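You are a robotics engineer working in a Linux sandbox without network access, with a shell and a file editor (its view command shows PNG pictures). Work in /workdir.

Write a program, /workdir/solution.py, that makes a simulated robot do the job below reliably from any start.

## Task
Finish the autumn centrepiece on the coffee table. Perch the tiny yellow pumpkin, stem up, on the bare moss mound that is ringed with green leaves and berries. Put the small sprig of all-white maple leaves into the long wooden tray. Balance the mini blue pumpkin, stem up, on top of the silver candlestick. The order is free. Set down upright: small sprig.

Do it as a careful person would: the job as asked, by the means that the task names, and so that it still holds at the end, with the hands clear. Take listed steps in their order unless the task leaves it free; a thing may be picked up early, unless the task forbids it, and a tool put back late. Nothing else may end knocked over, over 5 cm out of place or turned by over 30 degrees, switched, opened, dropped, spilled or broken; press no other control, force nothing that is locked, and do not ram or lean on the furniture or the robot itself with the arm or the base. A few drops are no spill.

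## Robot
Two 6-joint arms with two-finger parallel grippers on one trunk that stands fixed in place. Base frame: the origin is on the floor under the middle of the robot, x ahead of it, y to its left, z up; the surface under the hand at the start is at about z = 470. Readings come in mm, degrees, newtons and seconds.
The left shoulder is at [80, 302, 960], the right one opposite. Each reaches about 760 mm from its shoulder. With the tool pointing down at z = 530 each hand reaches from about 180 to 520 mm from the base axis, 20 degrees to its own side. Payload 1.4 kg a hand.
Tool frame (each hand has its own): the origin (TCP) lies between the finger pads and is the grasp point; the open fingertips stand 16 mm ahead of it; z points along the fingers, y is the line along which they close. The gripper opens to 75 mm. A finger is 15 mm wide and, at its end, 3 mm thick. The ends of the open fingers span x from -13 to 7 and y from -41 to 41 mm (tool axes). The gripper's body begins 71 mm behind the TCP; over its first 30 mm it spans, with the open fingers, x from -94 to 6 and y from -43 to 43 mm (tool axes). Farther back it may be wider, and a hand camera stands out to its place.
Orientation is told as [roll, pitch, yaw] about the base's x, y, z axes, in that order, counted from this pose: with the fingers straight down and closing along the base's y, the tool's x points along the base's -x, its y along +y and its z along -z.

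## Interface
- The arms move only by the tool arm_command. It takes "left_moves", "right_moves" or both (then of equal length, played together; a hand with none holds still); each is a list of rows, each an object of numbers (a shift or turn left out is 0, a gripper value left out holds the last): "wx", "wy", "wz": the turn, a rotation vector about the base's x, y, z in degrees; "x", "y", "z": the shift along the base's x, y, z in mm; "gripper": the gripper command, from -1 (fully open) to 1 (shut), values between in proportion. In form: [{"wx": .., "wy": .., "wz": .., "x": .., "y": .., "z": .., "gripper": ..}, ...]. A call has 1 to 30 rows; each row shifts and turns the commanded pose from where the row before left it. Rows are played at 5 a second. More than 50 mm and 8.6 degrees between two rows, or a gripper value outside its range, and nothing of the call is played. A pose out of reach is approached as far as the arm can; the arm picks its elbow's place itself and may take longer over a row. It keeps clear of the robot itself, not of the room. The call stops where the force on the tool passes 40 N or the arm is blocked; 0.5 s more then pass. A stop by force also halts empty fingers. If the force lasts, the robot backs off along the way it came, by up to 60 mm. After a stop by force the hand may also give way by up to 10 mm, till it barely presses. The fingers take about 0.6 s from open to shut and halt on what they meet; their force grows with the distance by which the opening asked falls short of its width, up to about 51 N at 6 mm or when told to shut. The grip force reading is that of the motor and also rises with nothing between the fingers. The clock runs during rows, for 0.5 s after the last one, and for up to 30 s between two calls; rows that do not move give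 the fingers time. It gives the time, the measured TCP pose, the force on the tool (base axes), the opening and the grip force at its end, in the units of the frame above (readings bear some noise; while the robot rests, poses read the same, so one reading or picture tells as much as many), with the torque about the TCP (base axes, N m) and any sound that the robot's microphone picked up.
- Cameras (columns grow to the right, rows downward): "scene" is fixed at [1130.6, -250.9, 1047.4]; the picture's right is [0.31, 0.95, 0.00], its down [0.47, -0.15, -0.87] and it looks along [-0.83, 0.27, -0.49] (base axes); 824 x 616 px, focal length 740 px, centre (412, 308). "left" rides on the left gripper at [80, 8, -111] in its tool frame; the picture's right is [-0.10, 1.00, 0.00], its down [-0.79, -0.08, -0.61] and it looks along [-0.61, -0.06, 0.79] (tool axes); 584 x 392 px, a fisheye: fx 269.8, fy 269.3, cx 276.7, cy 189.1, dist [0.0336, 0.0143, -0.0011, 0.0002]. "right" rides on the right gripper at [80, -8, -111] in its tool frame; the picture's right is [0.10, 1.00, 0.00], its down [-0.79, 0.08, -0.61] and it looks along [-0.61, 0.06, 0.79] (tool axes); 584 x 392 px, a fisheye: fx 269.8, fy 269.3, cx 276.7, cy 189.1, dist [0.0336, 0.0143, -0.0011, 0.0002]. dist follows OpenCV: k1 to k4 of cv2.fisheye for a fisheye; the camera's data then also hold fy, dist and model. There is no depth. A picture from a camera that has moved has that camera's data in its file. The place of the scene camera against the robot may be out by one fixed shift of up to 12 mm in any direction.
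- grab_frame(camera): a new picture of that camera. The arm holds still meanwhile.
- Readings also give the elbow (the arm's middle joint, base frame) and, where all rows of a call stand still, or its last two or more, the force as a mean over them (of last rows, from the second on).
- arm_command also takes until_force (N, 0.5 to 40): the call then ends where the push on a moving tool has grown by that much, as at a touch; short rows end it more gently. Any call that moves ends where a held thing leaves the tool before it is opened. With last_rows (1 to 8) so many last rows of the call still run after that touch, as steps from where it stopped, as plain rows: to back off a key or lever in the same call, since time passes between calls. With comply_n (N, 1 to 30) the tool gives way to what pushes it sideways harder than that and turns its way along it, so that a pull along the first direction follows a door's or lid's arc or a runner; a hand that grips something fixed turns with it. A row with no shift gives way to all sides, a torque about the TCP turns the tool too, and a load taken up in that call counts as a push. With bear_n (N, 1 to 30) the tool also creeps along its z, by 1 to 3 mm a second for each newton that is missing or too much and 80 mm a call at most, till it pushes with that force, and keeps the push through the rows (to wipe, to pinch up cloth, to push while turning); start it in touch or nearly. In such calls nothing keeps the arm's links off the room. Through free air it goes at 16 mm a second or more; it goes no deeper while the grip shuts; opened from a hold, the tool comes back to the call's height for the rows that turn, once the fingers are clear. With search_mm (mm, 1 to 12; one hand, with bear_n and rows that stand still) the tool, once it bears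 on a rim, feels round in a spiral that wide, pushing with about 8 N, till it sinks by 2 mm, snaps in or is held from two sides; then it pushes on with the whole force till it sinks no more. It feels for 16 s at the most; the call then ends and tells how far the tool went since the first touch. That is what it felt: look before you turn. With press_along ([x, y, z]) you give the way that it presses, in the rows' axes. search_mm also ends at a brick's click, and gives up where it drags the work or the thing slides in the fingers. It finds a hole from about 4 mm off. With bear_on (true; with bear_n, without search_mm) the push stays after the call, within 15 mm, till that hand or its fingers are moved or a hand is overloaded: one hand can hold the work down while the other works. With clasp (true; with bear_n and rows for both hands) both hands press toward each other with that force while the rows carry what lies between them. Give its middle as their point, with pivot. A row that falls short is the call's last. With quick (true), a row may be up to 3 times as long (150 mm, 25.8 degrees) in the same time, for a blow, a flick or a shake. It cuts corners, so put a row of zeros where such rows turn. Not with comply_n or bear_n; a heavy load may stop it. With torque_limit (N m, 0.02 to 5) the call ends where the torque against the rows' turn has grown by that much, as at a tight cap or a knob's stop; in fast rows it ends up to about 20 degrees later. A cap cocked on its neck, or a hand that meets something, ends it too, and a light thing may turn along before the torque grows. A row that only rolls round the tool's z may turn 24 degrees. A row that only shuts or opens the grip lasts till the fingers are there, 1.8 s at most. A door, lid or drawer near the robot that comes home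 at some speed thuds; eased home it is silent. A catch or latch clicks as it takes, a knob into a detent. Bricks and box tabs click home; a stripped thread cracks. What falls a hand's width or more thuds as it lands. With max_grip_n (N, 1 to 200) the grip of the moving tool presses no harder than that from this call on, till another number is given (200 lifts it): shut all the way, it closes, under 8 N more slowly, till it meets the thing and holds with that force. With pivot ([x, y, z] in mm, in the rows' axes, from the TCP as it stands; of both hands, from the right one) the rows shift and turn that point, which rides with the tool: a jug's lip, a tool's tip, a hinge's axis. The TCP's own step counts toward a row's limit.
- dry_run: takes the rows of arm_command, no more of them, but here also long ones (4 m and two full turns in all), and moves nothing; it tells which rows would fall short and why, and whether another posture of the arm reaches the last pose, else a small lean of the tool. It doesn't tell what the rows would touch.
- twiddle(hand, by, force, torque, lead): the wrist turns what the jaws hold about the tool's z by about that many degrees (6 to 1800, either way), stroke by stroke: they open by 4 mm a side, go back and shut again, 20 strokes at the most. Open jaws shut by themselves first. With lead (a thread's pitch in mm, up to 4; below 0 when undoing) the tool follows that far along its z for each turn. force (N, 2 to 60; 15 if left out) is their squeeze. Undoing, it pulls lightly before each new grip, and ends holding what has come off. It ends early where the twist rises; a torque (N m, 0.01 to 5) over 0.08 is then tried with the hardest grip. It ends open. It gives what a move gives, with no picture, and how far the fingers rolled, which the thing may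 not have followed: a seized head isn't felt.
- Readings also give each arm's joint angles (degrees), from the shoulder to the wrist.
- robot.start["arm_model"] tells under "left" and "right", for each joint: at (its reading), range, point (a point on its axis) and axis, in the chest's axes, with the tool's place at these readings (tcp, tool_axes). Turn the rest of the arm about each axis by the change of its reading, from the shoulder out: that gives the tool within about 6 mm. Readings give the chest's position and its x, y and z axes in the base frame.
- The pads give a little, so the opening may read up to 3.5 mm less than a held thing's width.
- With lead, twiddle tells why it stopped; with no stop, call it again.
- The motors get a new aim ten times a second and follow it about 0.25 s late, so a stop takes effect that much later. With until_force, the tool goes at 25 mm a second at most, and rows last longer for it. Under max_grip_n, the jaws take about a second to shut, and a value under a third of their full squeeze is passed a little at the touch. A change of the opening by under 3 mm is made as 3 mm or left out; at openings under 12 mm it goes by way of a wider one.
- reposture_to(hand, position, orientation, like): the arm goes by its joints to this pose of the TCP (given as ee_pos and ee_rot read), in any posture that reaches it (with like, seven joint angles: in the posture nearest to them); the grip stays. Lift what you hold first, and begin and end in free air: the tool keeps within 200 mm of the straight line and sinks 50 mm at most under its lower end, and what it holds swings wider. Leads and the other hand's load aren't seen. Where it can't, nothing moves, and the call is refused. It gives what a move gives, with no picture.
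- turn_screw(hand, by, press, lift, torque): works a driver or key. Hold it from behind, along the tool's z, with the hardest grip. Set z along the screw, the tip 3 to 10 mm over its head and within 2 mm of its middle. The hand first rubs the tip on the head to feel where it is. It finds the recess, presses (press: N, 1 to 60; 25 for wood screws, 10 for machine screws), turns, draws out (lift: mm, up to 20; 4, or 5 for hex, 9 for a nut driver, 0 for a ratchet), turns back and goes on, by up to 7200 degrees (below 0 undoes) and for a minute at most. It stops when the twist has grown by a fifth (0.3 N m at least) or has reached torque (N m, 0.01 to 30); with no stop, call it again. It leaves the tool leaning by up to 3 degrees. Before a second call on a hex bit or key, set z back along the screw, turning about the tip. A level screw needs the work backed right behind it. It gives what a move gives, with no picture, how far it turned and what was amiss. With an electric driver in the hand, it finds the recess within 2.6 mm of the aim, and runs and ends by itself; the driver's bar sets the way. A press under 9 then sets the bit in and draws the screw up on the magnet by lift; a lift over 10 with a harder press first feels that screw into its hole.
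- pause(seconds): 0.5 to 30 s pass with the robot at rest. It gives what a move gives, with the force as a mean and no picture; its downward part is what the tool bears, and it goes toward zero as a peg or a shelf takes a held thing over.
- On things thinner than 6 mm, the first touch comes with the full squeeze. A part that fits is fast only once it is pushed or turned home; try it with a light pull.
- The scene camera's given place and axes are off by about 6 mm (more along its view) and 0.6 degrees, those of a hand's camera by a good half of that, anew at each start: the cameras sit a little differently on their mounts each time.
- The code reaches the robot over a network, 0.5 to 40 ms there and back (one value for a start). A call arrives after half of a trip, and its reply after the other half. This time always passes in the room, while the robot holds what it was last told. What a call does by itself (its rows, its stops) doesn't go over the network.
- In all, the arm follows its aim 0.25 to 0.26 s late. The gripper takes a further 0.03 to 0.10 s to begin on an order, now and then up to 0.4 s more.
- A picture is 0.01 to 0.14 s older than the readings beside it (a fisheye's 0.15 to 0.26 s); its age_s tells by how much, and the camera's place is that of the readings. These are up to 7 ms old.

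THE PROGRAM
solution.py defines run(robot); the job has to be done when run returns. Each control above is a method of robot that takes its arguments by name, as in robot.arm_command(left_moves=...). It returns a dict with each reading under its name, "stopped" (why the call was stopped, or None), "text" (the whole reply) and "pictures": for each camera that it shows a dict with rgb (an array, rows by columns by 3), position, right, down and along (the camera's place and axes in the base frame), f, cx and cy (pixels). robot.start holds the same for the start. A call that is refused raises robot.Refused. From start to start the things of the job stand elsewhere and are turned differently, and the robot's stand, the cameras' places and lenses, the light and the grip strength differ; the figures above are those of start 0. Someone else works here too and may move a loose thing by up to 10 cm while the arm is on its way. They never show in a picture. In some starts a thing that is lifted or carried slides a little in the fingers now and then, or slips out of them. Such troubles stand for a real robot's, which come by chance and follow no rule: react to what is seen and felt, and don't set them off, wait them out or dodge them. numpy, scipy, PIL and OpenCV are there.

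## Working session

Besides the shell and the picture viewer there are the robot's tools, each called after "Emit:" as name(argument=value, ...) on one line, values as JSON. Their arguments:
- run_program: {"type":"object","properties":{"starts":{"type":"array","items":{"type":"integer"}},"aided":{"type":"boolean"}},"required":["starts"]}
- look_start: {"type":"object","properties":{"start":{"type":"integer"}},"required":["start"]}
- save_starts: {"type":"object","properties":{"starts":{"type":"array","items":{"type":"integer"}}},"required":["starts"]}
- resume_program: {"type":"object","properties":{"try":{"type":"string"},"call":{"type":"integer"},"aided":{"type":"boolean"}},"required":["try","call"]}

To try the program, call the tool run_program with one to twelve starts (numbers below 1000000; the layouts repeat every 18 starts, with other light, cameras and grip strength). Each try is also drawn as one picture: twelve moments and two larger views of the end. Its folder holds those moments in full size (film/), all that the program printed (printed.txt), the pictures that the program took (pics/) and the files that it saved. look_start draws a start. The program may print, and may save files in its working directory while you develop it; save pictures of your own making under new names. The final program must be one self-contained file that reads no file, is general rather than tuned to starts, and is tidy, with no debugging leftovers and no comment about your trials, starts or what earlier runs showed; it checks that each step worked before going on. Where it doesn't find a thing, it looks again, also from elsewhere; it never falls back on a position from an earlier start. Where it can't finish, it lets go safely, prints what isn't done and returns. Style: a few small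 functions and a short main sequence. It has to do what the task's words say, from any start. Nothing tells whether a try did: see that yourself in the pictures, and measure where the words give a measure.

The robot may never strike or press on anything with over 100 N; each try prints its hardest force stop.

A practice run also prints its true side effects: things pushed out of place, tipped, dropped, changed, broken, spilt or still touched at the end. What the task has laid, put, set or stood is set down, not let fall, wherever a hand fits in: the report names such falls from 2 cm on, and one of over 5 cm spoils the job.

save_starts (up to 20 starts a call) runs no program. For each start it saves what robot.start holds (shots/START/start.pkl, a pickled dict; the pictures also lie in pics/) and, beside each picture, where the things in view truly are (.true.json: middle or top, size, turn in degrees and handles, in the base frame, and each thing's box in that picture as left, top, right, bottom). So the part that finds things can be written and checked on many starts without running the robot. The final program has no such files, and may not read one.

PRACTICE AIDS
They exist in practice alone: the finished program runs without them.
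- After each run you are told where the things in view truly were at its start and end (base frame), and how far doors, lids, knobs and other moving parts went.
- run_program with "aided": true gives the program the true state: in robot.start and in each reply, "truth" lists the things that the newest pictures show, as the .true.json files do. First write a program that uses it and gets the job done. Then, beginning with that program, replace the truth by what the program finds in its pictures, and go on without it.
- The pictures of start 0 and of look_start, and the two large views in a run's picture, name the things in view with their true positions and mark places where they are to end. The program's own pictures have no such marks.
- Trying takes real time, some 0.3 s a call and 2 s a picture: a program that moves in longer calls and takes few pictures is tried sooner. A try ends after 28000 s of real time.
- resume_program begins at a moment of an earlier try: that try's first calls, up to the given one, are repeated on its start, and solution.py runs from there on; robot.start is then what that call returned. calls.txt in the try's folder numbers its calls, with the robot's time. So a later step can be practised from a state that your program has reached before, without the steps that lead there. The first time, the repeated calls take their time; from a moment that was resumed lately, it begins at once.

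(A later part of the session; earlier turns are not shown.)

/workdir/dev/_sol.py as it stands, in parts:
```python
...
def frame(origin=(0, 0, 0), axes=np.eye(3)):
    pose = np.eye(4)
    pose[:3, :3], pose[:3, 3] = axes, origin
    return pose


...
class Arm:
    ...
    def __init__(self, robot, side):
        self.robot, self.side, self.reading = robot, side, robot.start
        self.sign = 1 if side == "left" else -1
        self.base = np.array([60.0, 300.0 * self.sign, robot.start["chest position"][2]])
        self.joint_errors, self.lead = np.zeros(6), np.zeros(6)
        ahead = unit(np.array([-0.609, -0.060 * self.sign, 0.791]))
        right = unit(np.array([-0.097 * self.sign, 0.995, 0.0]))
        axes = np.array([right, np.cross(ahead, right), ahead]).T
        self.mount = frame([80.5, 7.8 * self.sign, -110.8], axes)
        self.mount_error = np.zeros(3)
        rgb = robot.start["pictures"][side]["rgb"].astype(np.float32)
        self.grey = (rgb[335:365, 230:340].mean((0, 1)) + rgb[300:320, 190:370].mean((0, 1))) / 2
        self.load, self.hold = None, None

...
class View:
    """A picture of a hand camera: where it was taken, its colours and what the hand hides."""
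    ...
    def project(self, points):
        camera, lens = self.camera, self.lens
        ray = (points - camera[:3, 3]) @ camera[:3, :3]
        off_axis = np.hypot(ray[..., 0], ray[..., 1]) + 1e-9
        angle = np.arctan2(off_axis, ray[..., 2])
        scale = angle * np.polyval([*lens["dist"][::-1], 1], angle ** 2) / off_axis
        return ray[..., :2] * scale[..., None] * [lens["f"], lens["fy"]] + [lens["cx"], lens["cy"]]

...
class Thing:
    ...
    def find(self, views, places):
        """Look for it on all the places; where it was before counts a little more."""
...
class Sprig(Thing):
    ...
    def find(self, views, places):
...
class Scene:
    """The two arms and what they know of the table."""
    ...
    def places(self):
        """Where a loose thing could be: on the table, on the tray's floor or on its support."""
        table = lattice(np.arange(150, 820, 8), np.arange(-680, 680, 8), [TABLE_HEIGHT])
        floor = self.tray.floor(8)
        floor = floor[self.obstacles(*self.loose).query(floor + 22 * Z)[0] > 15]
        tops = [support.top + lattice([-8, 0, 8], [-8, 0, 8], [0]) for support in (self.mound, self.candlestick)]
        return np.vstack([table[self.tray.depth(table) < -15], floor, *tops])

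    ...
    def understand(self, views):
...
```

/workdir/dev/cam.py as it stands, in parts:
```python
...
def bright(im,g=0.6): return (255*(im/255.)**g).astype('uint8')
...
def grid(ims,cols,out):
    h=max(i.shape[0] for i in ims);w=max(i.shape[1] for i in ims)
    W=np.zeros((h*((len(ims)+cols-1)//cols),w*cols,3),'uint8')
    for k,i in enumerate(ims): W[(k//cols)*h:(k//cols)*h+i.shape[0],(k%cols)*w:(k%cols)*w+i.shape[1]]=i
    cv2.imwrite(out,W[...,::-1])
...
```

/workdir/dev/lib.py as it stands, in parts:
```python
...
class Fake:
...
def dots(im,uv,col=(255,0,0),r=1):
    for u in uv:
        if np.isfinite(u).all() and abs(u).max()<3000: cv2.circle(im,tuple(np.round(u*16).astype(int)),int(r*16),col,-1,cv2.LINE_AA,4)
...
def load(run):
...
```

```bash
cd /workdir; cat src/h_plan.py src/i_job.py; cat dev/tap.py dev/drop.py dev/mk.sh
```

```text
# ---------------------------------------------------------------- planning

STANDOFF, LIFT = 70, 55


class Goal:
    """Where a thing may be set down: on top of a support, or on one of some free spots."""

    def __init__(self, support=None, spots=()):
        self.support, self.free_spots = support, spots

    @property
    def spots(self):
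        return [self.support.top] if self.support else self.free_spots

    def stances(self):
        return self.support.perches() if self.support else stances_at(self.free_spots)


def effort(arm, pose, obstacles, balls):
    """How awkward it is to come to a pose and leave it; infinite if the arm can't."""
    angles = arm.angles(pose)
    if (angles < JOINT_RANGES[:, 0]).any() or (angles > JOINT_RANGES[:, 1]).any():
        return np.inf
    poses = [pose, backed(pose, STANDOFF / 2), backed(pose, STANDOFF), raised(pose, LIFT)]
    margin = min(ease(arm, pose) for pose in poses)
    room = min(gaps(obstacles, pose, balls).min() for pose in poses)
    if margin < 1 or room < -6:
        return np.inf
    return max(15 - margin, 0) ** 2 / 15 + (max(22 - room, 0) / 9) ** 3 + np.square(angles[4:] / [15, 28]).sum()


def handiest(arm, thing, grip, stances, obstacles):
    """The least effort of holding a thing with a grip in one of the stances, and that stance."""
    balls = balls_for(thing.opening, carried(np.linalg.inv(grip), thing.overhang))
    efforts = [effort(arm, stance @ grip, obstacles, balls) for stance in stances]
    return min(efforts), stances[np.argmin(efforts)]


def roomiest(spots, obstacles, room, count):
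    """Up to count of the spots that have the room round them, the freest first and well apart."""
    low = obstacles.data[obstacles.data[:, 2] < TABLE_HEIGHT + 80]
    free = cKDTree(low[:, :2]).query(spots[:, :2])[0]
    chosen = []
    for spot, gap in sorted(zip(spots, free), key=lambda entry: -entry[1]):
        if gap > room and len(chosen) < count and all(np.linalg.norm(spot - other) > 45 for other in chosen):
            chosen.append(spot)
    return chosen


def plan(scene, thing, goal):
    """The arm and grip with which to take the thing, and where to bring it.

    That is the goal, or where no arm reaches both well, a spot on the table between the arms.
    """
    obstacles = scene.obstacles(thing)
    held = [(arm, np.linalg.inv(arm.hold), 0) for arm in scene.arms if arm.load is thing]
    holds = held + [(arm, grip, penalty) for arm in scene.arms for grip, penalty in thing.grips]

    def efforts(stances):
        return np.array([handiest(arm, thing, grip, stances, obstacles)[0] + penalty / 2 for arm, grip, penalty in holds])

    here = np.r_[0, np.full(len(holds) - 1, np.inf)] if held else efforts(thing.stances())
    here += 0 if held else [5 * thing.tried.count(index) for index in range(len(holds))]
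    there = efforts(goal.stances())
    ways = [(min(here + there), np.argmin(here + there), goal)]
    if ways[0][0] > 40:
        for spot in scene.table_spots(thing):
            between = efforts(stances_at([spot]))
            ways.append((min(here + between) + min(between + there) + 20, np.argmin(here + between), Goal(spots=[spot])))
    total, index, stop = min(ways, key=lambda way: way[0])
    if total == np.inf:
        raise Trouble(f"no arm can bring the {thing.name} to its place")
    arm, grip, _ = holds[index]
    if not held:
        thing.tried.append(index)
        thing.pose = handiest(arm, thing, grip, thing.stances(), obstacles)[1]
    plan.info = (thing.name, arm.side, int(index % len(thing.grips)), stop is goal, round(total), round(here[index]), round(ways[0][0]))
    return arm, grip, stop


# ---------------------------------------------------------------- the job

ROUNDS = 9


def look_at_load(arm):
    """See how a pumpkin sits in the hand now; gives the view with the load left out."""
    thing, view = arm.load, arm.look()
    thing.pose = view.hand @ arm.hold
    if isinstance(thing, Pumpkin):
        thing.track([view], reach=(0, 4, 16), spread=(0.02, 2, 3))
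    arm.hold = np.linalg.inv(view.hand) @ thing.pose
    view.hide(carried(thing.pose, thing.cloud))
    return view


def pick_up(scene, arm, thing, grip):
    scene.make_way(arm)
    travel(arm, backed(thing.pose @ grip, STANDOFF), scene.obstacles())
    arm.grip(thing.opening)
    views = []
    for way in (STANDOFF * 0.7, STANDOFF * 0.3, 0):
        views.append(arm.look())
        thing.track(views)
        arm.move(backed(thing.pose @ grip, way), step=8)
    thing.track(views + [arm.look()])
    arm.edge_to(thing.pose @ grip)
    arm.grip(0, thing.force)
    if not 0.55 * thing.width < arm.opening < thing.width + 8:
        raise Trouble(f"the fingers missed the {thing.name}")
    arm.load, arm.hold = thing, np.linalg.inv(arm.pose) @ thing.pose
    arm.move(raised(arm.pose, 25), step=8)
    look_at_load(arm)


def set_down(scene, arm, goal):
    thing = arm.load
    stance = handiest(arm, thing, np.linalg.inv(arm.hold), goal.stances(), scene.obstacles())[1]

    def target(height):
        foot = min(goal.spots, key=lambda spot: np.linalg.norm(spot - stance[:3, 3]))
        return frame(foot + height * Z, stance[:3, :3]) @ np.linalg.inv(arm.hold)

    scene.make_way(arm)
    travel(arm, target(LIFT), scene.obstacles())
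    views = []
    for height in (40, 25, 11):
        views.append(look_at_load(arm))
        if goal.support:
            goal.support.track(views)
        arm.move(target(height), step=5)
    look_at_load(arm)
    arm.touch_down(target(0))
    thing.pose, arm.load = upright(arm.pose @ arm.hold), None
    arm.grip(arm.opening + thing.release)
    arm.move(backed(arm.pose, STANDOFF), step=7)
    arm.grip(thing.opening)
    thing.track([arm.look()])


def bring(scene, thing, support):
    """Take the thing onto its support, or without one into the tray."""
    thing.attempts += 1
    for _ in range(4):
        if scene.in_place(thing, support):
            return
        for needed in (thing, support or thing):
            if not needed.found:
                raise Trouble(f"the {needed.name} was not found")
        arm, grip, stop = plan(scene, thing, Goal(support, scene.tray_spots(thing)))
        if not arm.load:
            pick_up(scene, arm, thing, grip)
        set_down(scene, arm, stop)
    raise Trouble(f"the {thing.name} does not stay in its place")


def back_off(arm):
    """Open an empty hand and lift the hand clear of everything."""
    if not arm.load and arm.opening < 15:
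        arm.grip(15)
    arm.follow(way_up(arm, arm.pose, TABLE_HEIGHT + 260))


def attempt(step, *arguments):
    """Tells whether the step worked."""
    try:
        step(*arguments)
    except Trouble as trouble:
        print(f"Trouble: {trouble}.")
        return False
    return True


def run(robot):
    scene = Scene(robot)
    for _ in range(ROUNDS):
        if attempt(scene.look_round):
            if not scene.open_jobs():
                break
            for thing, support in scene.open_jobs():
                if not attempt(bring, scene, thing, support):
                    break
        for arm in scene.arms:
            attempt(back_off, arm)
    for arm in scene.arms:
        if arm.load:
            attempt(set_down, scene, arm, Goal(spots=scene.table_spots(arm.load)))
        attempt(scene.go, arm, *PARKING)
    for thing, support in scene.open_jobs():
        print(f"Not done: the {thing.name} is not {f'on the {support.name}' if support else 'in the tray'}.")


import pickle as _pickle, time as _time, traceback as _tb
np.set_printoptions(precision=1, suppress=True, linewidth=200)
LOG = []
TRUTH = {}
_NM = {'blue pumpkin': 'mini pumpkin', 'yellow pumpkin': 'tiny yellow pumpkin', 'candlestick': 'candlestick', 'moss mound': 'moss mound with leaves and berries', 'white sprig': 'white leaf pick'}
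def note(*a):
    print(len(LOG) - 1, *a, file=open('notes.txt', 'a'))
class Tap:
    def __init__(s, robot):
        s.robot, s.start, s.Refused = robot, robot.start, robot.Refused
        LOG.append(('start', {}, robot.start))
    def __getattr__(s, name):
        def call(**kw):
            r = getattr(s.robot, name)(**kw)
            LOG.append((name, kw, r))
            if name == 'grab_frame':
                TRUTH.clear(); TRUTH.update({t['name']: t for t in r.get('truth', [])})
            if r.get('stopped'): note('STOPPED', r['stopped'])
            if name == 'arm_command' and ('sound' in r['text'] or 'hear' in r['text']): note('SOUND', [l for l in r['text'].split('\n') if 'sound' in l or 'hear' in l])
            return r
        return call
def _true(th):
    t = TRUTH.get(_NM[th.name])
    if not t: return None
    p = np.array([*t['centre'][:2], t['foot_top_z'][0]])
    if th.name == 'moss mound': p += [6, -8, 1]
    if th.name == 'white sprig': p += carried(turn(t['yaw'] * Z), [6, -0.5, 1])
    return p, t['tilt'], t['yaw']
POSES = []
_track = Thing.track
def _tr(self, views, *a, **k):
    b = self.place.copy(); self.match = 0; view = views[-1]
    try: return _track(self, views, *a, **k)
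    finally:
        t = _true(self)
        POSES.append((len(LOG) - 1, self.name, self.pose.copy(), view.hand.copy(), view.camera.copy(), np.packbits(view.free)))
        note('  track', self.name, self.place, 'moved', self.place - b, 'sc %.2f m %.2f' % (self.score, self.match), *(('err', self.place - t[0], 'tilt', t[1]) if t else ()), 'w', view.arm.opening)
Thing.track = _tr
_plan = plan
def _wrap(owner, name, after=None):
    g = globals() if owner is None else None
    f = g[name] if g else getattr(owner, name)
    def w(*a, **k):
        note('>', name, *[x.name for x in a if hasattr(x, 'name')], *[x.side for x in a if hasattr(x, 'side')])
        b = a[0].pose if owner is Arm else None
        try: return f(*a, **k)
        except Trouble as e:
            note('TROUBLE', name, e); raise
        finally:
            if after: after(a, b)
    if g: g[name] = w
    else: setattr(owner, name, w)
_wrap(None, 'pick_up'); _wrap(None, 'set_down'); _wrap(None, 'back_off'); _wrap(None, 'plan', lambda a, b: note('  ', getattr(_plan, 'info', ''), getattr(plan, 'info', '')))
_wrap(Arm, 'touch_down', lambda a, b: note('  sank', change_between(b, a[0].pose), 'foot', (a[0].pose @ a[0].hold)[:3, 3], a[0].reading[a[0].side + '_ft_force'], a[0].angles(b)))
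_wrap(Scene, 'understand', lambda a, b: [note('  ', t.name, t.found, t.place, '%.2f %.2f' % (getattr(t, 'score', 0), getattr(t, 'match', 0))) for t in (*a[0].loose, a[0].mound)] + [note('  tray', a[0].tray.pose[:3, 3], [x.joint_errors for x in a[0].arms])])
_run = run
def run(robot):
    try:
        _run(Tap(robot))
    except Exception:
        note(_tb.format_exc()[-600:].replace('\n', ' | ')); print(_tb.format_exc().split('\n')[-2])
    finally:
        _pickle.dump(LOG, open('log.pkl', 'wb')); _pickle.dump(POSES, open('poses.pkl', 'wb'))


_DROPPED = set()
_RNG = np.random.default_rng(int(_time.time() * 1000) % 2 ** 31)
_travel = travel
def travel(arm, goal, obstacles):
    if arm.load and arm.load.name not in _DROPPED and (_RNG.random() < 0.8):
        _DROPPED.add(arm.load.name)
        cmd = arm.command
        def c(rows, **o):
            del arm.command
            k = int(_RNG.integers(1, min(len(rows), 26)))
            note('INJECT', arm.load.name, k, len(rows))
            cmd(rows[:k] + [{**rows[k], 'gripper': 1 - 2 * (arm.opening + 6) / 75}, rows[min(k + 1, len(rows) - 1)], {}, {'gripper': 1}, {}, {}, {}, {}], **o)
        arm.command = c
    _travel(arm, goal, obstacles)
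#!/bin/bash
cd /workdir; cat src/*.py "$@" > solution.py; python -c "import ast;ast.parse(open('solution.py').read())"
```

```bash
cd /workdir; ls runs | tail -40; cat dev/lib.py; cat dev/t_drop.py; cat dev/show2.py; cat dev/show.py
```

```text
012_start7
012_start8
012_start9
014_start10
014_start11
014_start12
014_start13
014_start14
014_start15
014_start16
014_start17
014_start5
015_start54
015_start57
015_start63
015_start64
015_start65
015_start67
015_start68
015_start69
015_start70
015_start71
016_start73
016_start74
016_start76
016_start78
016_start79
016_start84
017_start10100
017_start1091
017_start11101
017_start12102
017_start2092
017_start3093
017_start4094
017_start5095
017_start6096
017_start7097
017_start8098
017_start9099
import glob,pickle,sys,time
src=''.join(open(f).read() for f in sorted(glob.glob('/workdir/src/*.py')))
import os
if open('/workdir/dev/_sol.py').read()!=src:
    open(f'/tmp/_sol{os.getpid()}','w').write(src);os.system(f'cp /tmp/_sol{os.getpid()} /workdir/dev/_s{os.getpid()}; mv /workdir/dev/_s{os.getpid()} /workdir/dev/_sol.py')
from _sol import *
import _sol
from cam import bright,draw,grid
np.set_printoptions(precision=1,suppress=True,linewidth=200)
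class Fake:
    def __init__(s,start): s.start=start
def dots(im,uv,col=(255,0,0),r=1):
    for u in uv:
        if np.isfinite(u).all() and abs(u).max()<3000: cv2.circle(im,tuple(np.round(u*16).astype(int)),int(r*16),col,-1,cv2.LINE_AA,4)
from kin import truth
def load(run):
    L=pickle.load(open(f'/workdir/runs/{run}/log.pkl','rb'));st=L[0][2];rb=Fake(st)
    arms={h:Arm(rb,h) for h in('left','right')};V=[];tr=[]
    for h in arms: V.append(View(arms[h],st['pictures'][h]))
    for n,kw,r in L[1:]:
        if n=='arm_command':
            for h in arms:
                if h+'_moves' in kw: arms[h].reading=r
        if n=='grab_frame' and kw['camera'] in arms:
            v=View(arms[kw['camera']],r['pictures'][kw['camera']]);v.truth={t['name']:t for t in r.get('truth',[])};v.width=v.arm.opening;V.append(v)
    return list(arms.values()),V,L
from lib import *
for r in [r for r in sorted(os.listdir('/workdir/runs')) if any(r.startswith(a) for a in sys.argv[1:])]:
    L=pickle.load(open(f'/workdir/runs/{r}/log.pkl','rb'));N=open(f'/workdir/runs/{r}/notes.txt').read().split('\n')
    for l in N:
        if 'INJECT' in l:
            k=int(l.split()[0]);name='white leaf pick' if 'white' in l else 'tiny yellow pumpkin' if 'yellow' in l else 'mini pumpkin'
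            h='left' if 'left_moves' in L[k+1][1] else 'right'
            T=[t for n,kw,x in L[k+2:k+25] if n=='grab_frame' for t in x['truth'] if t['name']==name]
            print(r,k,name[:6],l.split()[-2:],L[k+1][2][h+'_ee_pos'],(L[k+1][2]['stopped'] or '')[:60],'->',*[(t['centre'],t['tilt'],t['foot_top_z']) for t in T[:1]+T[-1:]])
from lib import *
# show2.py NAME RUN... : zoomed tracked views of one thing
name=sys.argv[1];ims=[]
for run in sys.argv[2:]:
    L=pickle.load(open(f'/workdir/runs/{run}/log.pkl','rb'));P=pickle.load(open(f'/workdir/runs/{run}/poses.pkl','rb'))
    sc=Scene(Fake(L[0][2]));TH={t.name:t for t in(*sc.loose,sc.mound)}
    for k,nm,pose,hand,cam,free in [p for p in P if name in p[1]][-3:]:
        c=L[k][1]['camera'];p=L[k][2]['pictures'][c];v=View.__new__(View);v.lens=p;v.camera=cam;th=TH[nm]
        im=bright(p['rgb'],.6);fr=np.unpackbits(free)[:392*584].reshape(392,584)
        cv2.drawContours(im,cv2.findContours(fr,cv2.RETR_LIST,cv2.CHAIN_APPROX_NONE)[0],-1,(0,0,255),1)
        im=cv2.resize(im[10:230,150:410],None,fx=2,fy=2)
        for b in th.bodies: dots(im,(v.project(silhouette(carried(pose,b),cam[:3,3])[0])-[150,10])*2+.5,(255,0,0),1.2)
        cv2.putText(im,f'{run[4:]} {k}',(5,20),0,.6,(255,255,0));ims.append(im)
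grid(ims,3,'/workdir/pics/m.png')
from lib import *
# show.py RUN [first call] [last call] : tracked views with model outlines
run=sys.argv[1];lo=int(sys.argv[2]) if len(sys.argv)>2 else 0;hi=int(sys.argv[3]) if len(sys.argv)>3 else 9999
L=pickle.load(open(f'/workdir/runs/{run}/log.pkl','rb'));P=pickle.load(open(f'/workdir/runs/{run}/poses.pkl','rb'))
sc=Scene(Fake(L[0][2]));TH={t.name:t for t in(*sc.loose,sc.mound)};ims={}
for k,name,pose,hand,cam,free in P:
    if not lo<=k<=hi: continue
    c=L[k][1]['camera'];p=L[k][2]['pictures'][c];v=View.__new__(View);v.lens=p;v.camera=cam
    im=ims.setdefault(k,bright(p['rgb'],.6));fr=np.unpackbits(free)[:392*584].reshape(392,584)
    cv2.drawContours(im,cv2.findContours(fr,cv2.RETR_LIST,cv2.CHAIN_APPROX_NONE)[0],-1,(0,0,255),1)
    th=TH[name]
    for b in th.bodies: dots(im,v.project(silhouette(carried(pose,b),cam[:3,3])[0]),(255,0,0),.8)
    if th is sc.sprig: dots(im,v.project(carried(pose,th.LEAVES.reshape(-1,3))),(0,255,0),1.5);dots(im,v.project(carried(pose,[th.PINCH])),(255,0,255),2)
    cv2.putText(im,str(k),(5,20),0,.6,(255,255,0))
grid(list(ims.values()),3,'/workdir/pics/m.png')
```

```bash
cd /workdir/dev; python t_drop.py 016 2>&1 | tail -80
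```

```text
016_start73 38 white  ['17', '25'] [513.7, 137.1, 666.6]  -> ([516.0, 122.0, 538.0], 0, [477.0, 600.0]) ([516.0, 122.0, 538.0], 0, [477.0, 600.0])
016_start73 111 tiny y ['19', '25'] [556.1, 282.6, 605.0]  -> ([527.0, 308.0, 519.0], 135, [482.0, 556.0]) ([527.0, 308.0, 519.0], 135, [482.0, 556.0])
016_start73 186 mini p ['5', '21'] [409.0, -53.9, 590.2]  -> ([294.0, -148.0, 493.0], 132, [443.0, 543.0]) ([294.0, -148.0, 493.0], 132, [443.0, 543.0])
016_start76 150 mini p ['15', '18'] [406.3, -268.7, 685.9]  -> ([405.0, 20.0, 495.0], 104, [460.0, 531.0]) ([405.0, 20.0, 495.0], 104, [460.0, 531.0])
016_start78 41 white  ['1', '39'] [354.9, 45.0, 636.1]  -> ([345.0, 72.0, 530.0], 0, [469.0, 592.0]) ([345.0, 72.0, 530.0], 0, [469.0, 592.0])
016_start78 117 tiny y ['5', '31'] [355.6, 242.5, 616.0]  -> ([364.0, 236.0, 494.0], 0, [470.0, 518.0]) ([364.0, 236.0, 494.0], 0, [470.0, 518.0])
016_start78 192 mini p ['17', '22'] [340.9, -177.7, 689.5]  -> ([399.0, 115.0, 495.0], 107, [448.0, 543.0]) ([399.0, 115.0, 495.0], 107, [448.0, 543.0])
016_start79 41 white  ['16', '35'] [494.5, -16.6, 739.1]  -> ([465.0, 67.0, 530.0], 0, [469.0, 592.0]) ([465.0, 67.0, 530.0], 0, [469.0, 592.0])
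016_start79 151 mini p ['12', '17'] [430.8, -151.3, 675.6]  -> ([315.0, -3.0, 500.0], 0, [470.0, 529.0]) ([315.0, -3.0, 500.0], 0, [470.0, 529.0])
016_start84 41 white  ['17', '36'] [514.0, -115.8, 747.3]  -> ([348.0, -33.0, 489.0], 107, [431.0, 546.0]) ([348.0, -33.0, 489.0], 107, [431.0, 546.0])
016_start84 178 mini p ['9', '22'] [346.8, -198.2, 621.2]  -> ([328.0, -232.0, 499.0], 83, [466.0, 531.0]) ([328.0, -232.0, 499.0], 83, [466.0, 531.0])
```

```bash
cd /workdir/dev; cat > t_tip0.py <<'E'
from lib import *
ims=[]
for run,name,k0 in [('016_start73','tiny yellow pumpkin',111),('016_start73','mini pumpkin',186),('016_start76','mini pumpkin',150),('016_start78','mini pumpkin',192),('016_start84','mini pumpkin',178),('016_start84','white leaf pick',41)]:
    L=pickle.load(open(f'/workdir/runs/{run}/log.pkl','rb'));n=0;row=[]
    for k in range(k0+2,min(k0+45,len(L))):
        nm,kw,r=L[k]
        if nm!='grab_frame':continue
        t=[t for t in r['truth'] if t['name']==name]
        if not t: continue
        p=r['pictures'][kw['camera']];v=View.__new__(View);v.lens=p;v.camera=frame(p['position'],np.array([p['right'],p['down'],p['along']]).T)
        u=v.project(np.array(t[0]['centre']));d=np.linalg.norm(np.array(t[0]['centre'])-p['position'])
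        if not(30<u[0]<550 and 20<u[1]<300):continue
        s=int(270*(55 if 'pum' in name else 100)/d)+10
        im=cv2.resize(cv2.getRectSubPix(bright(p['rgb'],.6),(2*s,2*s),tuple(u)),(170,170),interpolation=cv2.INTER_CUBIC);cv2.putText(im,f'{k} {d:.0f} {t[0]["tilt"]}',(2,12),0,.4,(255,255,0));row.append((d,k,im))
    row=[x[2] for x in sorted(sorted(row,key=lambda x:x[0])[:9],key=lambda x:x[1])]
    ims+=row+[np.zeros((170,170,3),np.uint8)]*(9-len(row))
grid(ims,9,'/workdir/pics/m.png')
E
python t_tip0.py
```

```text
(no output)
```

View /workdir/pics/m.png

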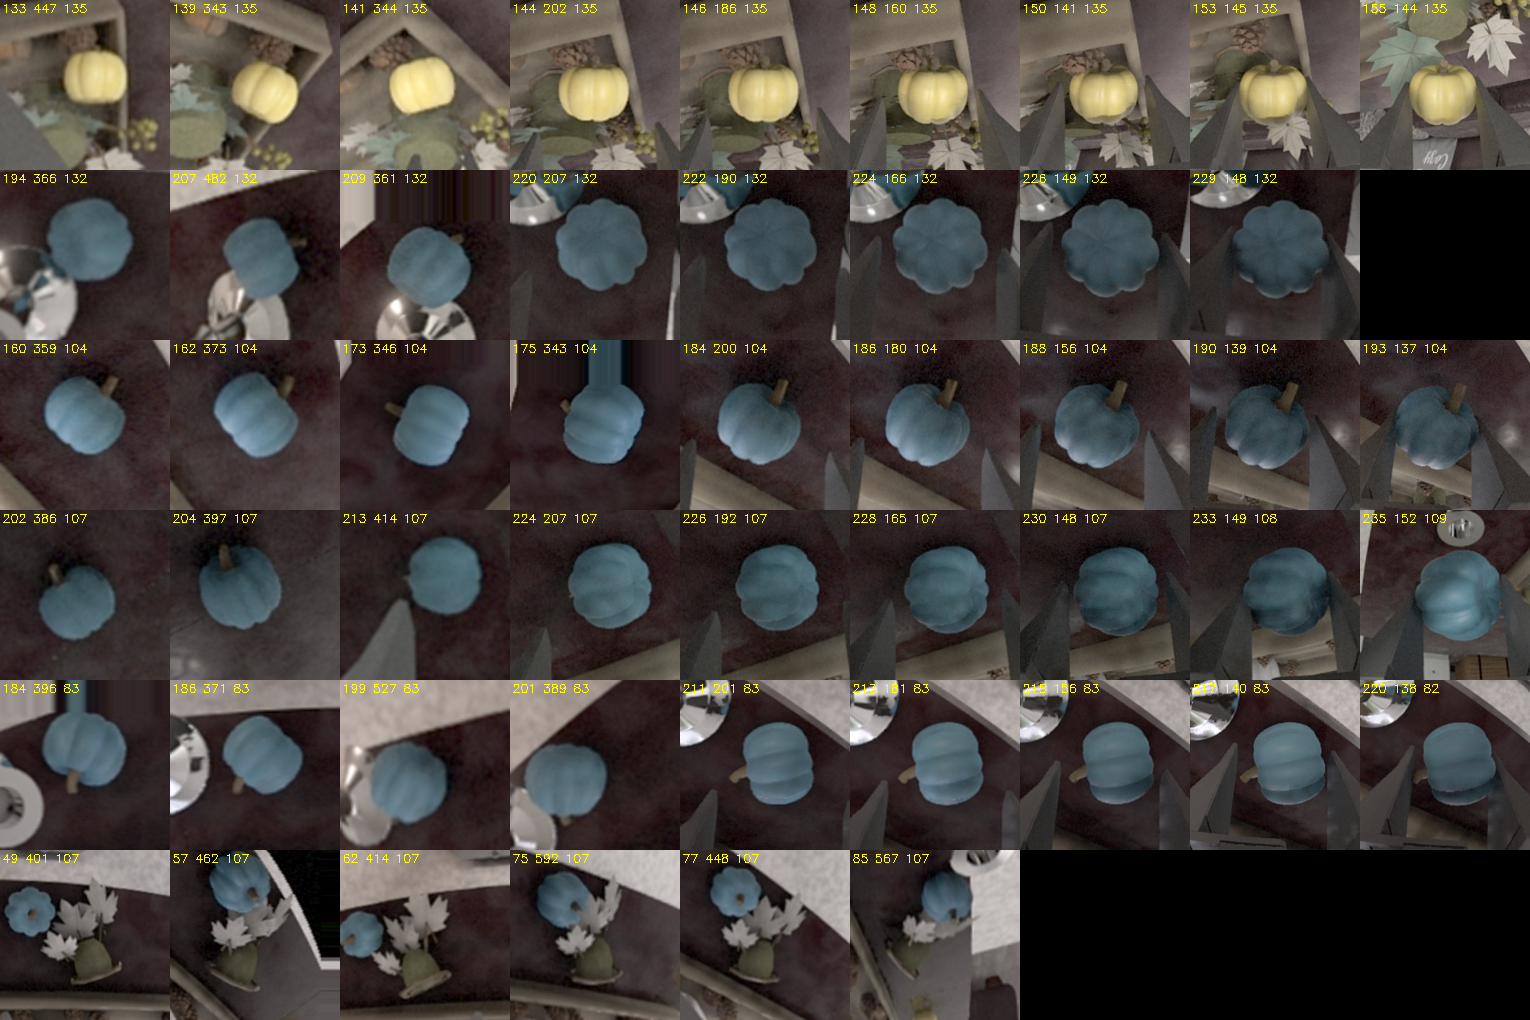

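```bash
cd /workdir/runs; ls 016_start73 017_start9099; cat 016_start73/printed.txt | head; sed -n 1,40p 017_start9099/notes.txt | cut -c1-200; cd ../dev; python - <<'E'
from lib import *
L=pickle.load(open('/workdir/runs/017_start9099/log.pkl','rb'))
for k,(n,kw,r) in enumerate(L[:48]):
    if k>=34:
        h='left' if 'left_moves' in kw else 'right'
        print(k,n,len(kw.get(h+'_moves',[])),r['time'],r[h+'_ee_pos'],r[h+'_width'],r[h+'_grasp_force'],r['stopped'])
E
```

```text
016_start73:
calls.txt
film
film.png
log.pkl
notes.txt
pics
poses.pkl
printed.txt
solution.py

017_start9099:
calls.txt
film
film.png
log.pkl
notes.txt
pics
poses.pkl
printed.txt
solution.py
Trouble: the white sprig slipped out of the fingers.
Trouble: the yellow pumpkin is not where it should be.
Trouble: the yellow pumpkin slipped out of the fingers.
Trouble: the blue pumpkin slipped out of the fingers.
26 > understand
26    white sprig True [412.7 173.4 469.2] 0.67 0.80
26    yellow pumpkin True [379.8 284.  469.8] 0.67 0.96
26    blue pumpkin True [404.2  27.7 469.2] 0.66 0.94
26    candlestick True [ 382.1 -251.8  469.6] 0.73 0.77
26    moss mound True [683.7 204.5 470.9] 0.69 0.80
26   tray [673.8 -72.7 469.3] [array([-0.2, -0.9,  2.1, -3.9, -1. ,  0.4]), array([-0.8, -0.6,  1.1, -0.5,  0.9, -2.7])]
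26 > plan white sprig
26     ('white sprig', 'right', 6, True, 5, 4, 5)
26 > pick_up white sprig right
31   track white sprig [415.  176.2 472.2] moved [2.3 2.7 3.1] sc 0.60 m 0.72 w 45.0
33   track white sprig [414.8 174.3 474.4] moved [-0.2 -1.9  2.2] sc 0.61 m 0.88 w 45.0
35   track white sprig [414.6 173.8 475.1] moved [-0.1 -0.5  0.7] sc 0.51 m 0.76 w 45.0
37   track white sprig [414.8 174.1 474.8] moved [ 0.2  0.3 -0.3] sc 0.56 m 0.75 w 45.0
42 > set_down right
43 STOPPED stopped in row 15 (right hand): the held thing left the tool; the commanded pose is now the measured one
43 SOUND ['heard: thud']
43 TROUBLE set_down the white sprig slipped out of the fingers
43 > back_off left
44 > back_off right
71 > understand
71    white sprig True [526.6  56.9 480.5] 0.45 0.51
71    yellow pumpkin True [378.8 282.8 473.2] 0.67 0.85
71    blue pumpkin True [404.   28.  470.5] 0.64 0.82
71    candlestick True [ 382.4 -251.   470.1] 0.75 0.67
71    moss mound True [683.1 204.4 473.6] 0.73 0.70
71   tray [673.8 -72.7 469.3] [array([-0.2, -0.9,  2.1, -3.9, -1. ,  0.4]), array([-0.8, -0.6,  1.1, -0.5,  0.9, -2.7])]
71 > plan white sprig
71     ('white sprig', 'left', 8, True, 9, 6, 9)
71 > pick_up white sprig left
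74   track white sprig [528.5  58.1 479.2] moved [ 1.9  1.2 -1.3] sc 0.58 m 0.51 w 45.0
76   track white sprig [531.9  59.2 478.1] moved [ 3.4  1.1 -1.2] sc 0.57 m 0.50 w 45.0
78   track white sprig [532.1  59.  478.3] moved [ 0.2 -0.2  0.2] sc 0.54 m 0.54 w 45.0
80   track white sprig [531.4  58.9 479. ] moved [-0.8 -0.1  0.7] sc 0.51 m 0.55 w 45.0
81 TROUBLE pick_up the fingers missed the white sprig
81 > back_off left
83 > back_off right
111 > understand
111    white sprig False [525.   58.4 478.7] 0.57 0.58
111    yellow pumpkin True [379.9 284.3 469.4] 0.67 0.90
34 arm_command 5 90.8 [408.0, 125.6, 587.2] 45.0 0.0 NoneTraceback (most recent call last):
  File "<stdin>", line 6, in <module>
KeyError: 'time'
```

```bash
cd /workdir/dev; python - <<'E'
from lib import *
L=pickle.load(open('/workdir/runs/017_start9099/log.pkl','rb'))
for k,(n,kw,r) in enumerate(L[:48]):
    if k>=36 and n=='arm_command':
        h='left' if 'left_moves' in kw else 'right'
        print(k,n,len(kw.get(h+'_moves',[])),r['time'],r[h+'_ee_pos'],r[h+'_ee_rot'],r[h+'_width'],r[h+'_grasp_force'],r['stopped'])
print([{k:round(v,1) for k,v in x.items()} for x in L[43][1]['right_moves']])
E
cat > t_sprigway.py <<'E'
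from lib import *
for r in [r for r in sorted(os.listdir('/workdir/runs')) if any(r.startswith(a) for a in sys.argv[1:])]:
    L=pickle.load(open(f'/workdir/runs/{r}/log.pkl','rb'));N=open(f'/workdir/runs/{r}/notes.txt').read().split('\n')
    ks=[int(l.split()[0]) for l in N if '> set_down' in l];out=[]
    for k in ks:
        j=k+1;z=None;top=0;n=0
        while L[j][0]=='arm_command':
            kw=L[j][1];h='left' if 'left_moves' in kw else 'right'
            if L[j][2][h+'_width']<70:
                prev=[x for n_,_,x in L[:j] if n_!='grab_frame'][-1]
                zz=prev[h+'_ee_pos'][2]+np.cumsum([x.get('z',0) for x in kw[h+'_moves']]);top=max(top,zz.max());n+=len(zz)
            j+=1
        out.append((round(top),n))
    print(r,out)
E
python t_sprigway.py 017 015
```

```text
36 arm_command 4 92.4 [409.2, 135.8, 570.0] [-18.5, -28.8, 107.1] 45.0 0.0 None
38 arm_command 2 93.6 [409.1, 135.6, 570.0] [-18.5, -28.7, 107.1] 45.0 0.1 None
39 arm_command 2 94.6 [410.3, 135.9, 570.3] [-18.7, -28.9, 107.2] 45.0 0.2 None
40 arm_command 2 96.7 [411.6, 136.5, 571.0] [-18.8, -29.0, 107.1] 1.6 45.9 None
41 arm_command 5 98.3 [410.2, 134.7, 592.4] [-18.4, -28.8, 107.0] 1.6 45.5 None
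43 arm_command 30 102.2 [495.1, 54.2, 770.2] [-17.9, -28.2, 86.7] 0.0 24.1 stopped in row 15 (right hand): the held thing left the tool; the commanded pose is now the measured one
44 arm_command 2 103.1 [283.5, 481.6, 805.1] [0.5, 2.9, 20.9] 75.0 0.1 None
45 arm_command 2 104.2 [495.1, 54.5, 770.5] [-18.0, -28.2, 86.8] 14.9 0.0 None
46 arm_command 2 105.2 [495.1, 54.5, 770.5] [-18.0, -28.2, 86.8] 14.9 0.0 None
47 arm_command 24 110.6 [353.0, -387.7, 744.1] [-1.1, 6.5, -32.2] 14.9 0.0 None
[{'x': 0.0, 'y': 0.0, 'z': 0.0, 'wx': 0.0, 'wy': 0.0, 'wz': 0.0}, {'x': -0.2, 'y': -0.2, 'z': 20.0, 'wx': -0.0, 'wy': 0.0, 'wz': -0.0}, {'x': -0.1, 'y': -0.1, 'z': 20.1, 'wx': 0.0, 'wy': 0.0, 'wz': 0.0}, {'x': -0.1, 'y': -0.1, 'z': 20.1, 'wx': -0.0, 'wy': 0.0, 'wz': 0.0}, {'x': -0.1, 'y': -0.1, 'z': 20.1, 'wx': 0.0, 'wy': -0.0, 'wz': 0.0}, {'x': -0.1, 'y': -0.1, 'z': 20.1, 'wx': 0.0, 'wy': 0.0, 'wz': -0.0}, {'x': -0.1, 'y': -0.1, 'z': 20.1, 'wx': -0.0, 'wy': 0.0, 'wz': -0.0}, {'x': -0.1, 'y': -0.1, 'z': 20.1, 'wx': 0.0, 'wy': -0.0, 'wz': 0.0}, {'x': 0.3, 'y': 0.4, 'z': 20.7, 'wx': 0.1, 'wy': -0.1, 'wz': -0.0}, {'x': 1.3, 'y': 1.6, 'z': 18.9, 'wx': 0.3, 'wy': -0.2, 'wz': 0.0}, {'x': 0.0, 'y': 0.0, 'z': 0.0, 'wx': -0.0, 'wy': 0.0, 'wz': -0.0}, {'x': 23.9, 'y': -23.1, 'z': -6.5, 'wx': -0.9, 'wy': 0.5, 'wz': -5.9}, {'x': 20.8, 'y': -22.6, 'z': -6.4, 'wx': -0.7, 'wy': 0.6, 'wz': -5.2}, {'x': 20.5, 'y': -22.6, 'z': -2.1, 'wx': -0.3, 'wy': 0.2, 'wz': -5.2}, {'x': 19.8, 'y': -23.2, 'z': -0.2, 'wx': -0.2, 'wy': 0.1, 'wz': -5.2}, {'x': 18.5, 'y': -24.2, 'z': -0.2, 'wx': -0.1, 'wy': 0.0, 'wz': -5.2}, {'x': 17.1, 'y': -25.1, 'z': -0.1, 'wx': -0.1, 'wy': 0.0, 'wz': -5.2}, {'x': 15.7, 'y': -26.0, 'z': -0.1, 'wx': -0.1, 'wy': -0.0, 'wz': -5.2}, {'x': 14.3, 'y': -26.8, 'z': -0.0, 'wx': -0.0, 'wy': -0.1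, 'wz': -5.2}, {'x': 12.9, 'y': -27.5, 'z': 0.0, 'wx': -0.0, 'wy': -0.1, 'wz': -5.2}, {'x': 11.4, 'y': -28.1, 'z': 0.1, 'wx': -0.0, 'wy': -0.1, 'wz': -5.2}, {'x': 9.8, 'y': -28.7, 'z': 0.1, 'wx': 0.0, 'wy': -0.2, 'wz': -5.2}, {'x': 8.3, 'y': -29.2, 'z': 0.1, 'wx': 0.0, 'wy': -0.2, 'wz': -5.2}, {'x': 6.8, 'y': -29.5, 'z': 0.2, 'wx': 0.0, 'wy': -0.2, 'wz': -5.2}, {'x': 5.2, 'y': -29.9, 'z': 0.2, 'wx': 0.0, 'wy': -0.3, 'wz': -5.2}, {'x': 3.6, 'y': -30.1, 'z': 0.3, 'wx': 0.0, 'wy': -0.3, 'wz': -5.2}, {'x': 2.0, 'y': -30.2, 'z': 0.3, 'wx': -0.0, 'wy': -0.4, 'wz': -5.2}, {'x': 0.4, 'y': -30.3, 'z': 0.3, 'wx': -0.0, 'wy': -0.4, 'wz': -5.2}, {'x': 0.0, 'y': -0.0, 'z': 0.0, 'wx': 0.0, 'wy': -0.0, 'wz': 0.0}, {'x': -0.8, 'y': -0.0, 'z': -21.6, 'wx': 0.0, 'wy': -0.1, 'wz': -0.0}]
015_start54 [(670, 16), (637, 20), (692, 22)]
015_start57 [(671, 30), (612, 23), (683, 16)]
015_start63 [(774, 37), (612, 31), (687, 21)]
015_start64 [(770, 40), (627, 32), (688, 19)]
015_start65 [(670, 29), (615, 28), (696, 19)]
015_start67 [(748, 34), (616, 30), (692, 19)]
015_start68 [(694, 33), (617, 27), (690, 21)]
015_start69 [(725, 38), (647, 34), (692, 18)]
015_start70 [(697, 31), (622, 31), (692, 24)]
015_start71 [(698, 32), (618, 28), (696, 17)]
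017_start10100 [(671, 25), (620, 24), (688, 18)]
017_start1091 [(695, 29), (620, 27), (695, 19)]
017_start11101 [(746, 34), (643, 33), (691, 18)]
017_start12102 [(773, 39), (607, 23), (687, 22)]
017_start2092 [(674, 28), (622, 30), (686, 19)]
017_start3093 [(726, 37), (647, 35), (691, 18)]
017_start4094 [(698, 26), (623, 28), (690, 26)]
017_start5095 [(674, 25), (620, 31), (687, 21)]
017_start6096 [(745, 37), (621, 20), (686, 21)]
017_start7097 [(669, 28), (622, 15), (690, 23)]
017_start8098 [(723, 36), (620, 30), (691, 22)]
017_start9099 [(773, 58), (610, 31), (687, 21)]
```

```bash
cd /workdir/dev; cat > mkset.py <<'E'
from lib import *
# mkset.py RUN... : replay look rounds offline; cache calibrated views per round as small records
for run in [r for r in sorted(os.listdir('/workdir/runs')) if any(r.startswith(a) for a in sys.argv[1:])]:
    if os.path.exists(f'/tmp/set_{run}.pkl'): continue
    L=pickle.load(open(f'/workdir/runs/{run}/log.pkl','rb'));N=open(f'/workdir/runs/{run}/notes.txt').read().split('\n')
    ks=[int(l.split()[0]) for l in N if '> understand' in l]
    sc=Scene(Fake(L[0][2]));A={a.side:a for a in sc.arms};rounds=[]
    for j,k in enumerate(ks[:5]):
        fr=[i for i in range(k+1) if L[i][0]=='grab_frame'][-12:];V=[];T={};W=[]
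        for i in fr:
            c=L[i][1]['camera'];A[c].reading=[x for n,_,x in L[:i] if n!='grab_frame'][-1]
            V.append(View(A[c],L[i][2]['pictures'][c]));T.update({t['name']:t for t in L[i][2].get('truth',[])});W.append((c,L[i][2]['pictures'][c],A[c].opening))
        if j==0: sc.understand(V)
        rounds.append((k,W,T))
    pickle.dump((sc,rounds),open(f'/tmp/set_{run}.pkl','wb'));print(run,len(rounds),flush=True)
E
cat > sets.py <<'E'
from lib import *
NM={'blue pumpkin':'mini pumpkin','yellow pumpkin':'tiny yellow pumpkin','candlestick':'candlestick','moss mound':'moss mound with leaves and berries','white sprig':'white leaf pick'}
def rounds(*pre):
    for f in sorted(glob.glob('/tmp/set_*.pkl')):
        run=f[9:-4]
        if not any(run.startswith(a) for a in pre): continue
        old,R=pickle.load(open(f,'rb'));sc=Scene(old.arms[0].robot)
        for a,b in zip(sc.arms,old.arms): a.joint_errors,a.mount_error=b.joint_errors,b.mount_error
        sc.tray.pose,sc.fixed=old.tray.pose,old.fixed
        for a,b in zip((*sc.loose,sc.mound),(*old.loose,old.mound)): a.pose,a.found=b.pose,b.found
        A={a.side:a for a in sc.arms}
        for k,W,T in R:
            V=[]
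            for c,p,w in W: A[c].reading={c+'_width':w};V.append(View(A[c],p))
            yield run,k,sc,V,T
E
df -h /tmp | tail -1; time (python mkset.py 016 017_start9099 017_start1 & python mkset.py 015; wait)
```

```text
/dev/vda        252G  5.5G   76G   7% /
015_start54 2
016_start73 5
015_start57 1
016_start74 3
015_start63 1
016_start76 4
015_start64 1
016_start78 5
015_start65 2
016_start79 4
015_start67 1
015_start68 2
016_start84 5
015_start69 1
017_start10100 3
015_start70 2
017_start1091 2
015_start71 1
017_start11101 2
017_start12102 3
017_start9099 5
real	4m20.764s
user	7m25.592s
sys	0m5.115s
```

```bash
cd /workdir/dev; cat > t_stem0.py <<'E'
from sets import *
ims=[]
for run,k,sc,V,T in rounds('015_start54','016_start74','017_start1091'):
    if len(ims)>=12*9: break
    for th,sup in sc.jobs[1:]:
        if k>30 and not '1091' in run: continue
        th.find(V,sc.places())
        for v in V:
            c=th.place+th.height/2*Z;u=v.project(c);d=np.linalg.norm(c-v.camera[:3,3]);s=int(270*42/d)
            im=cv2.resize(cv2.getRectSubPix(bright(v.lens['rgb'],.6),(2*s,2*s),tuple(u)),(120,120),interpolation=cv2.INTER_CUBIC)
            dots(im,(v.project(th.top+np.outer([-4,0,4,8,12,16],Z))-u)*60/s+59.5,(255,0,0),.7)
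            ims.append(im)
grid(ims,12,'/workdir/pics/m.png')
E
python t_stem0.py
```

```text
(no output)
```

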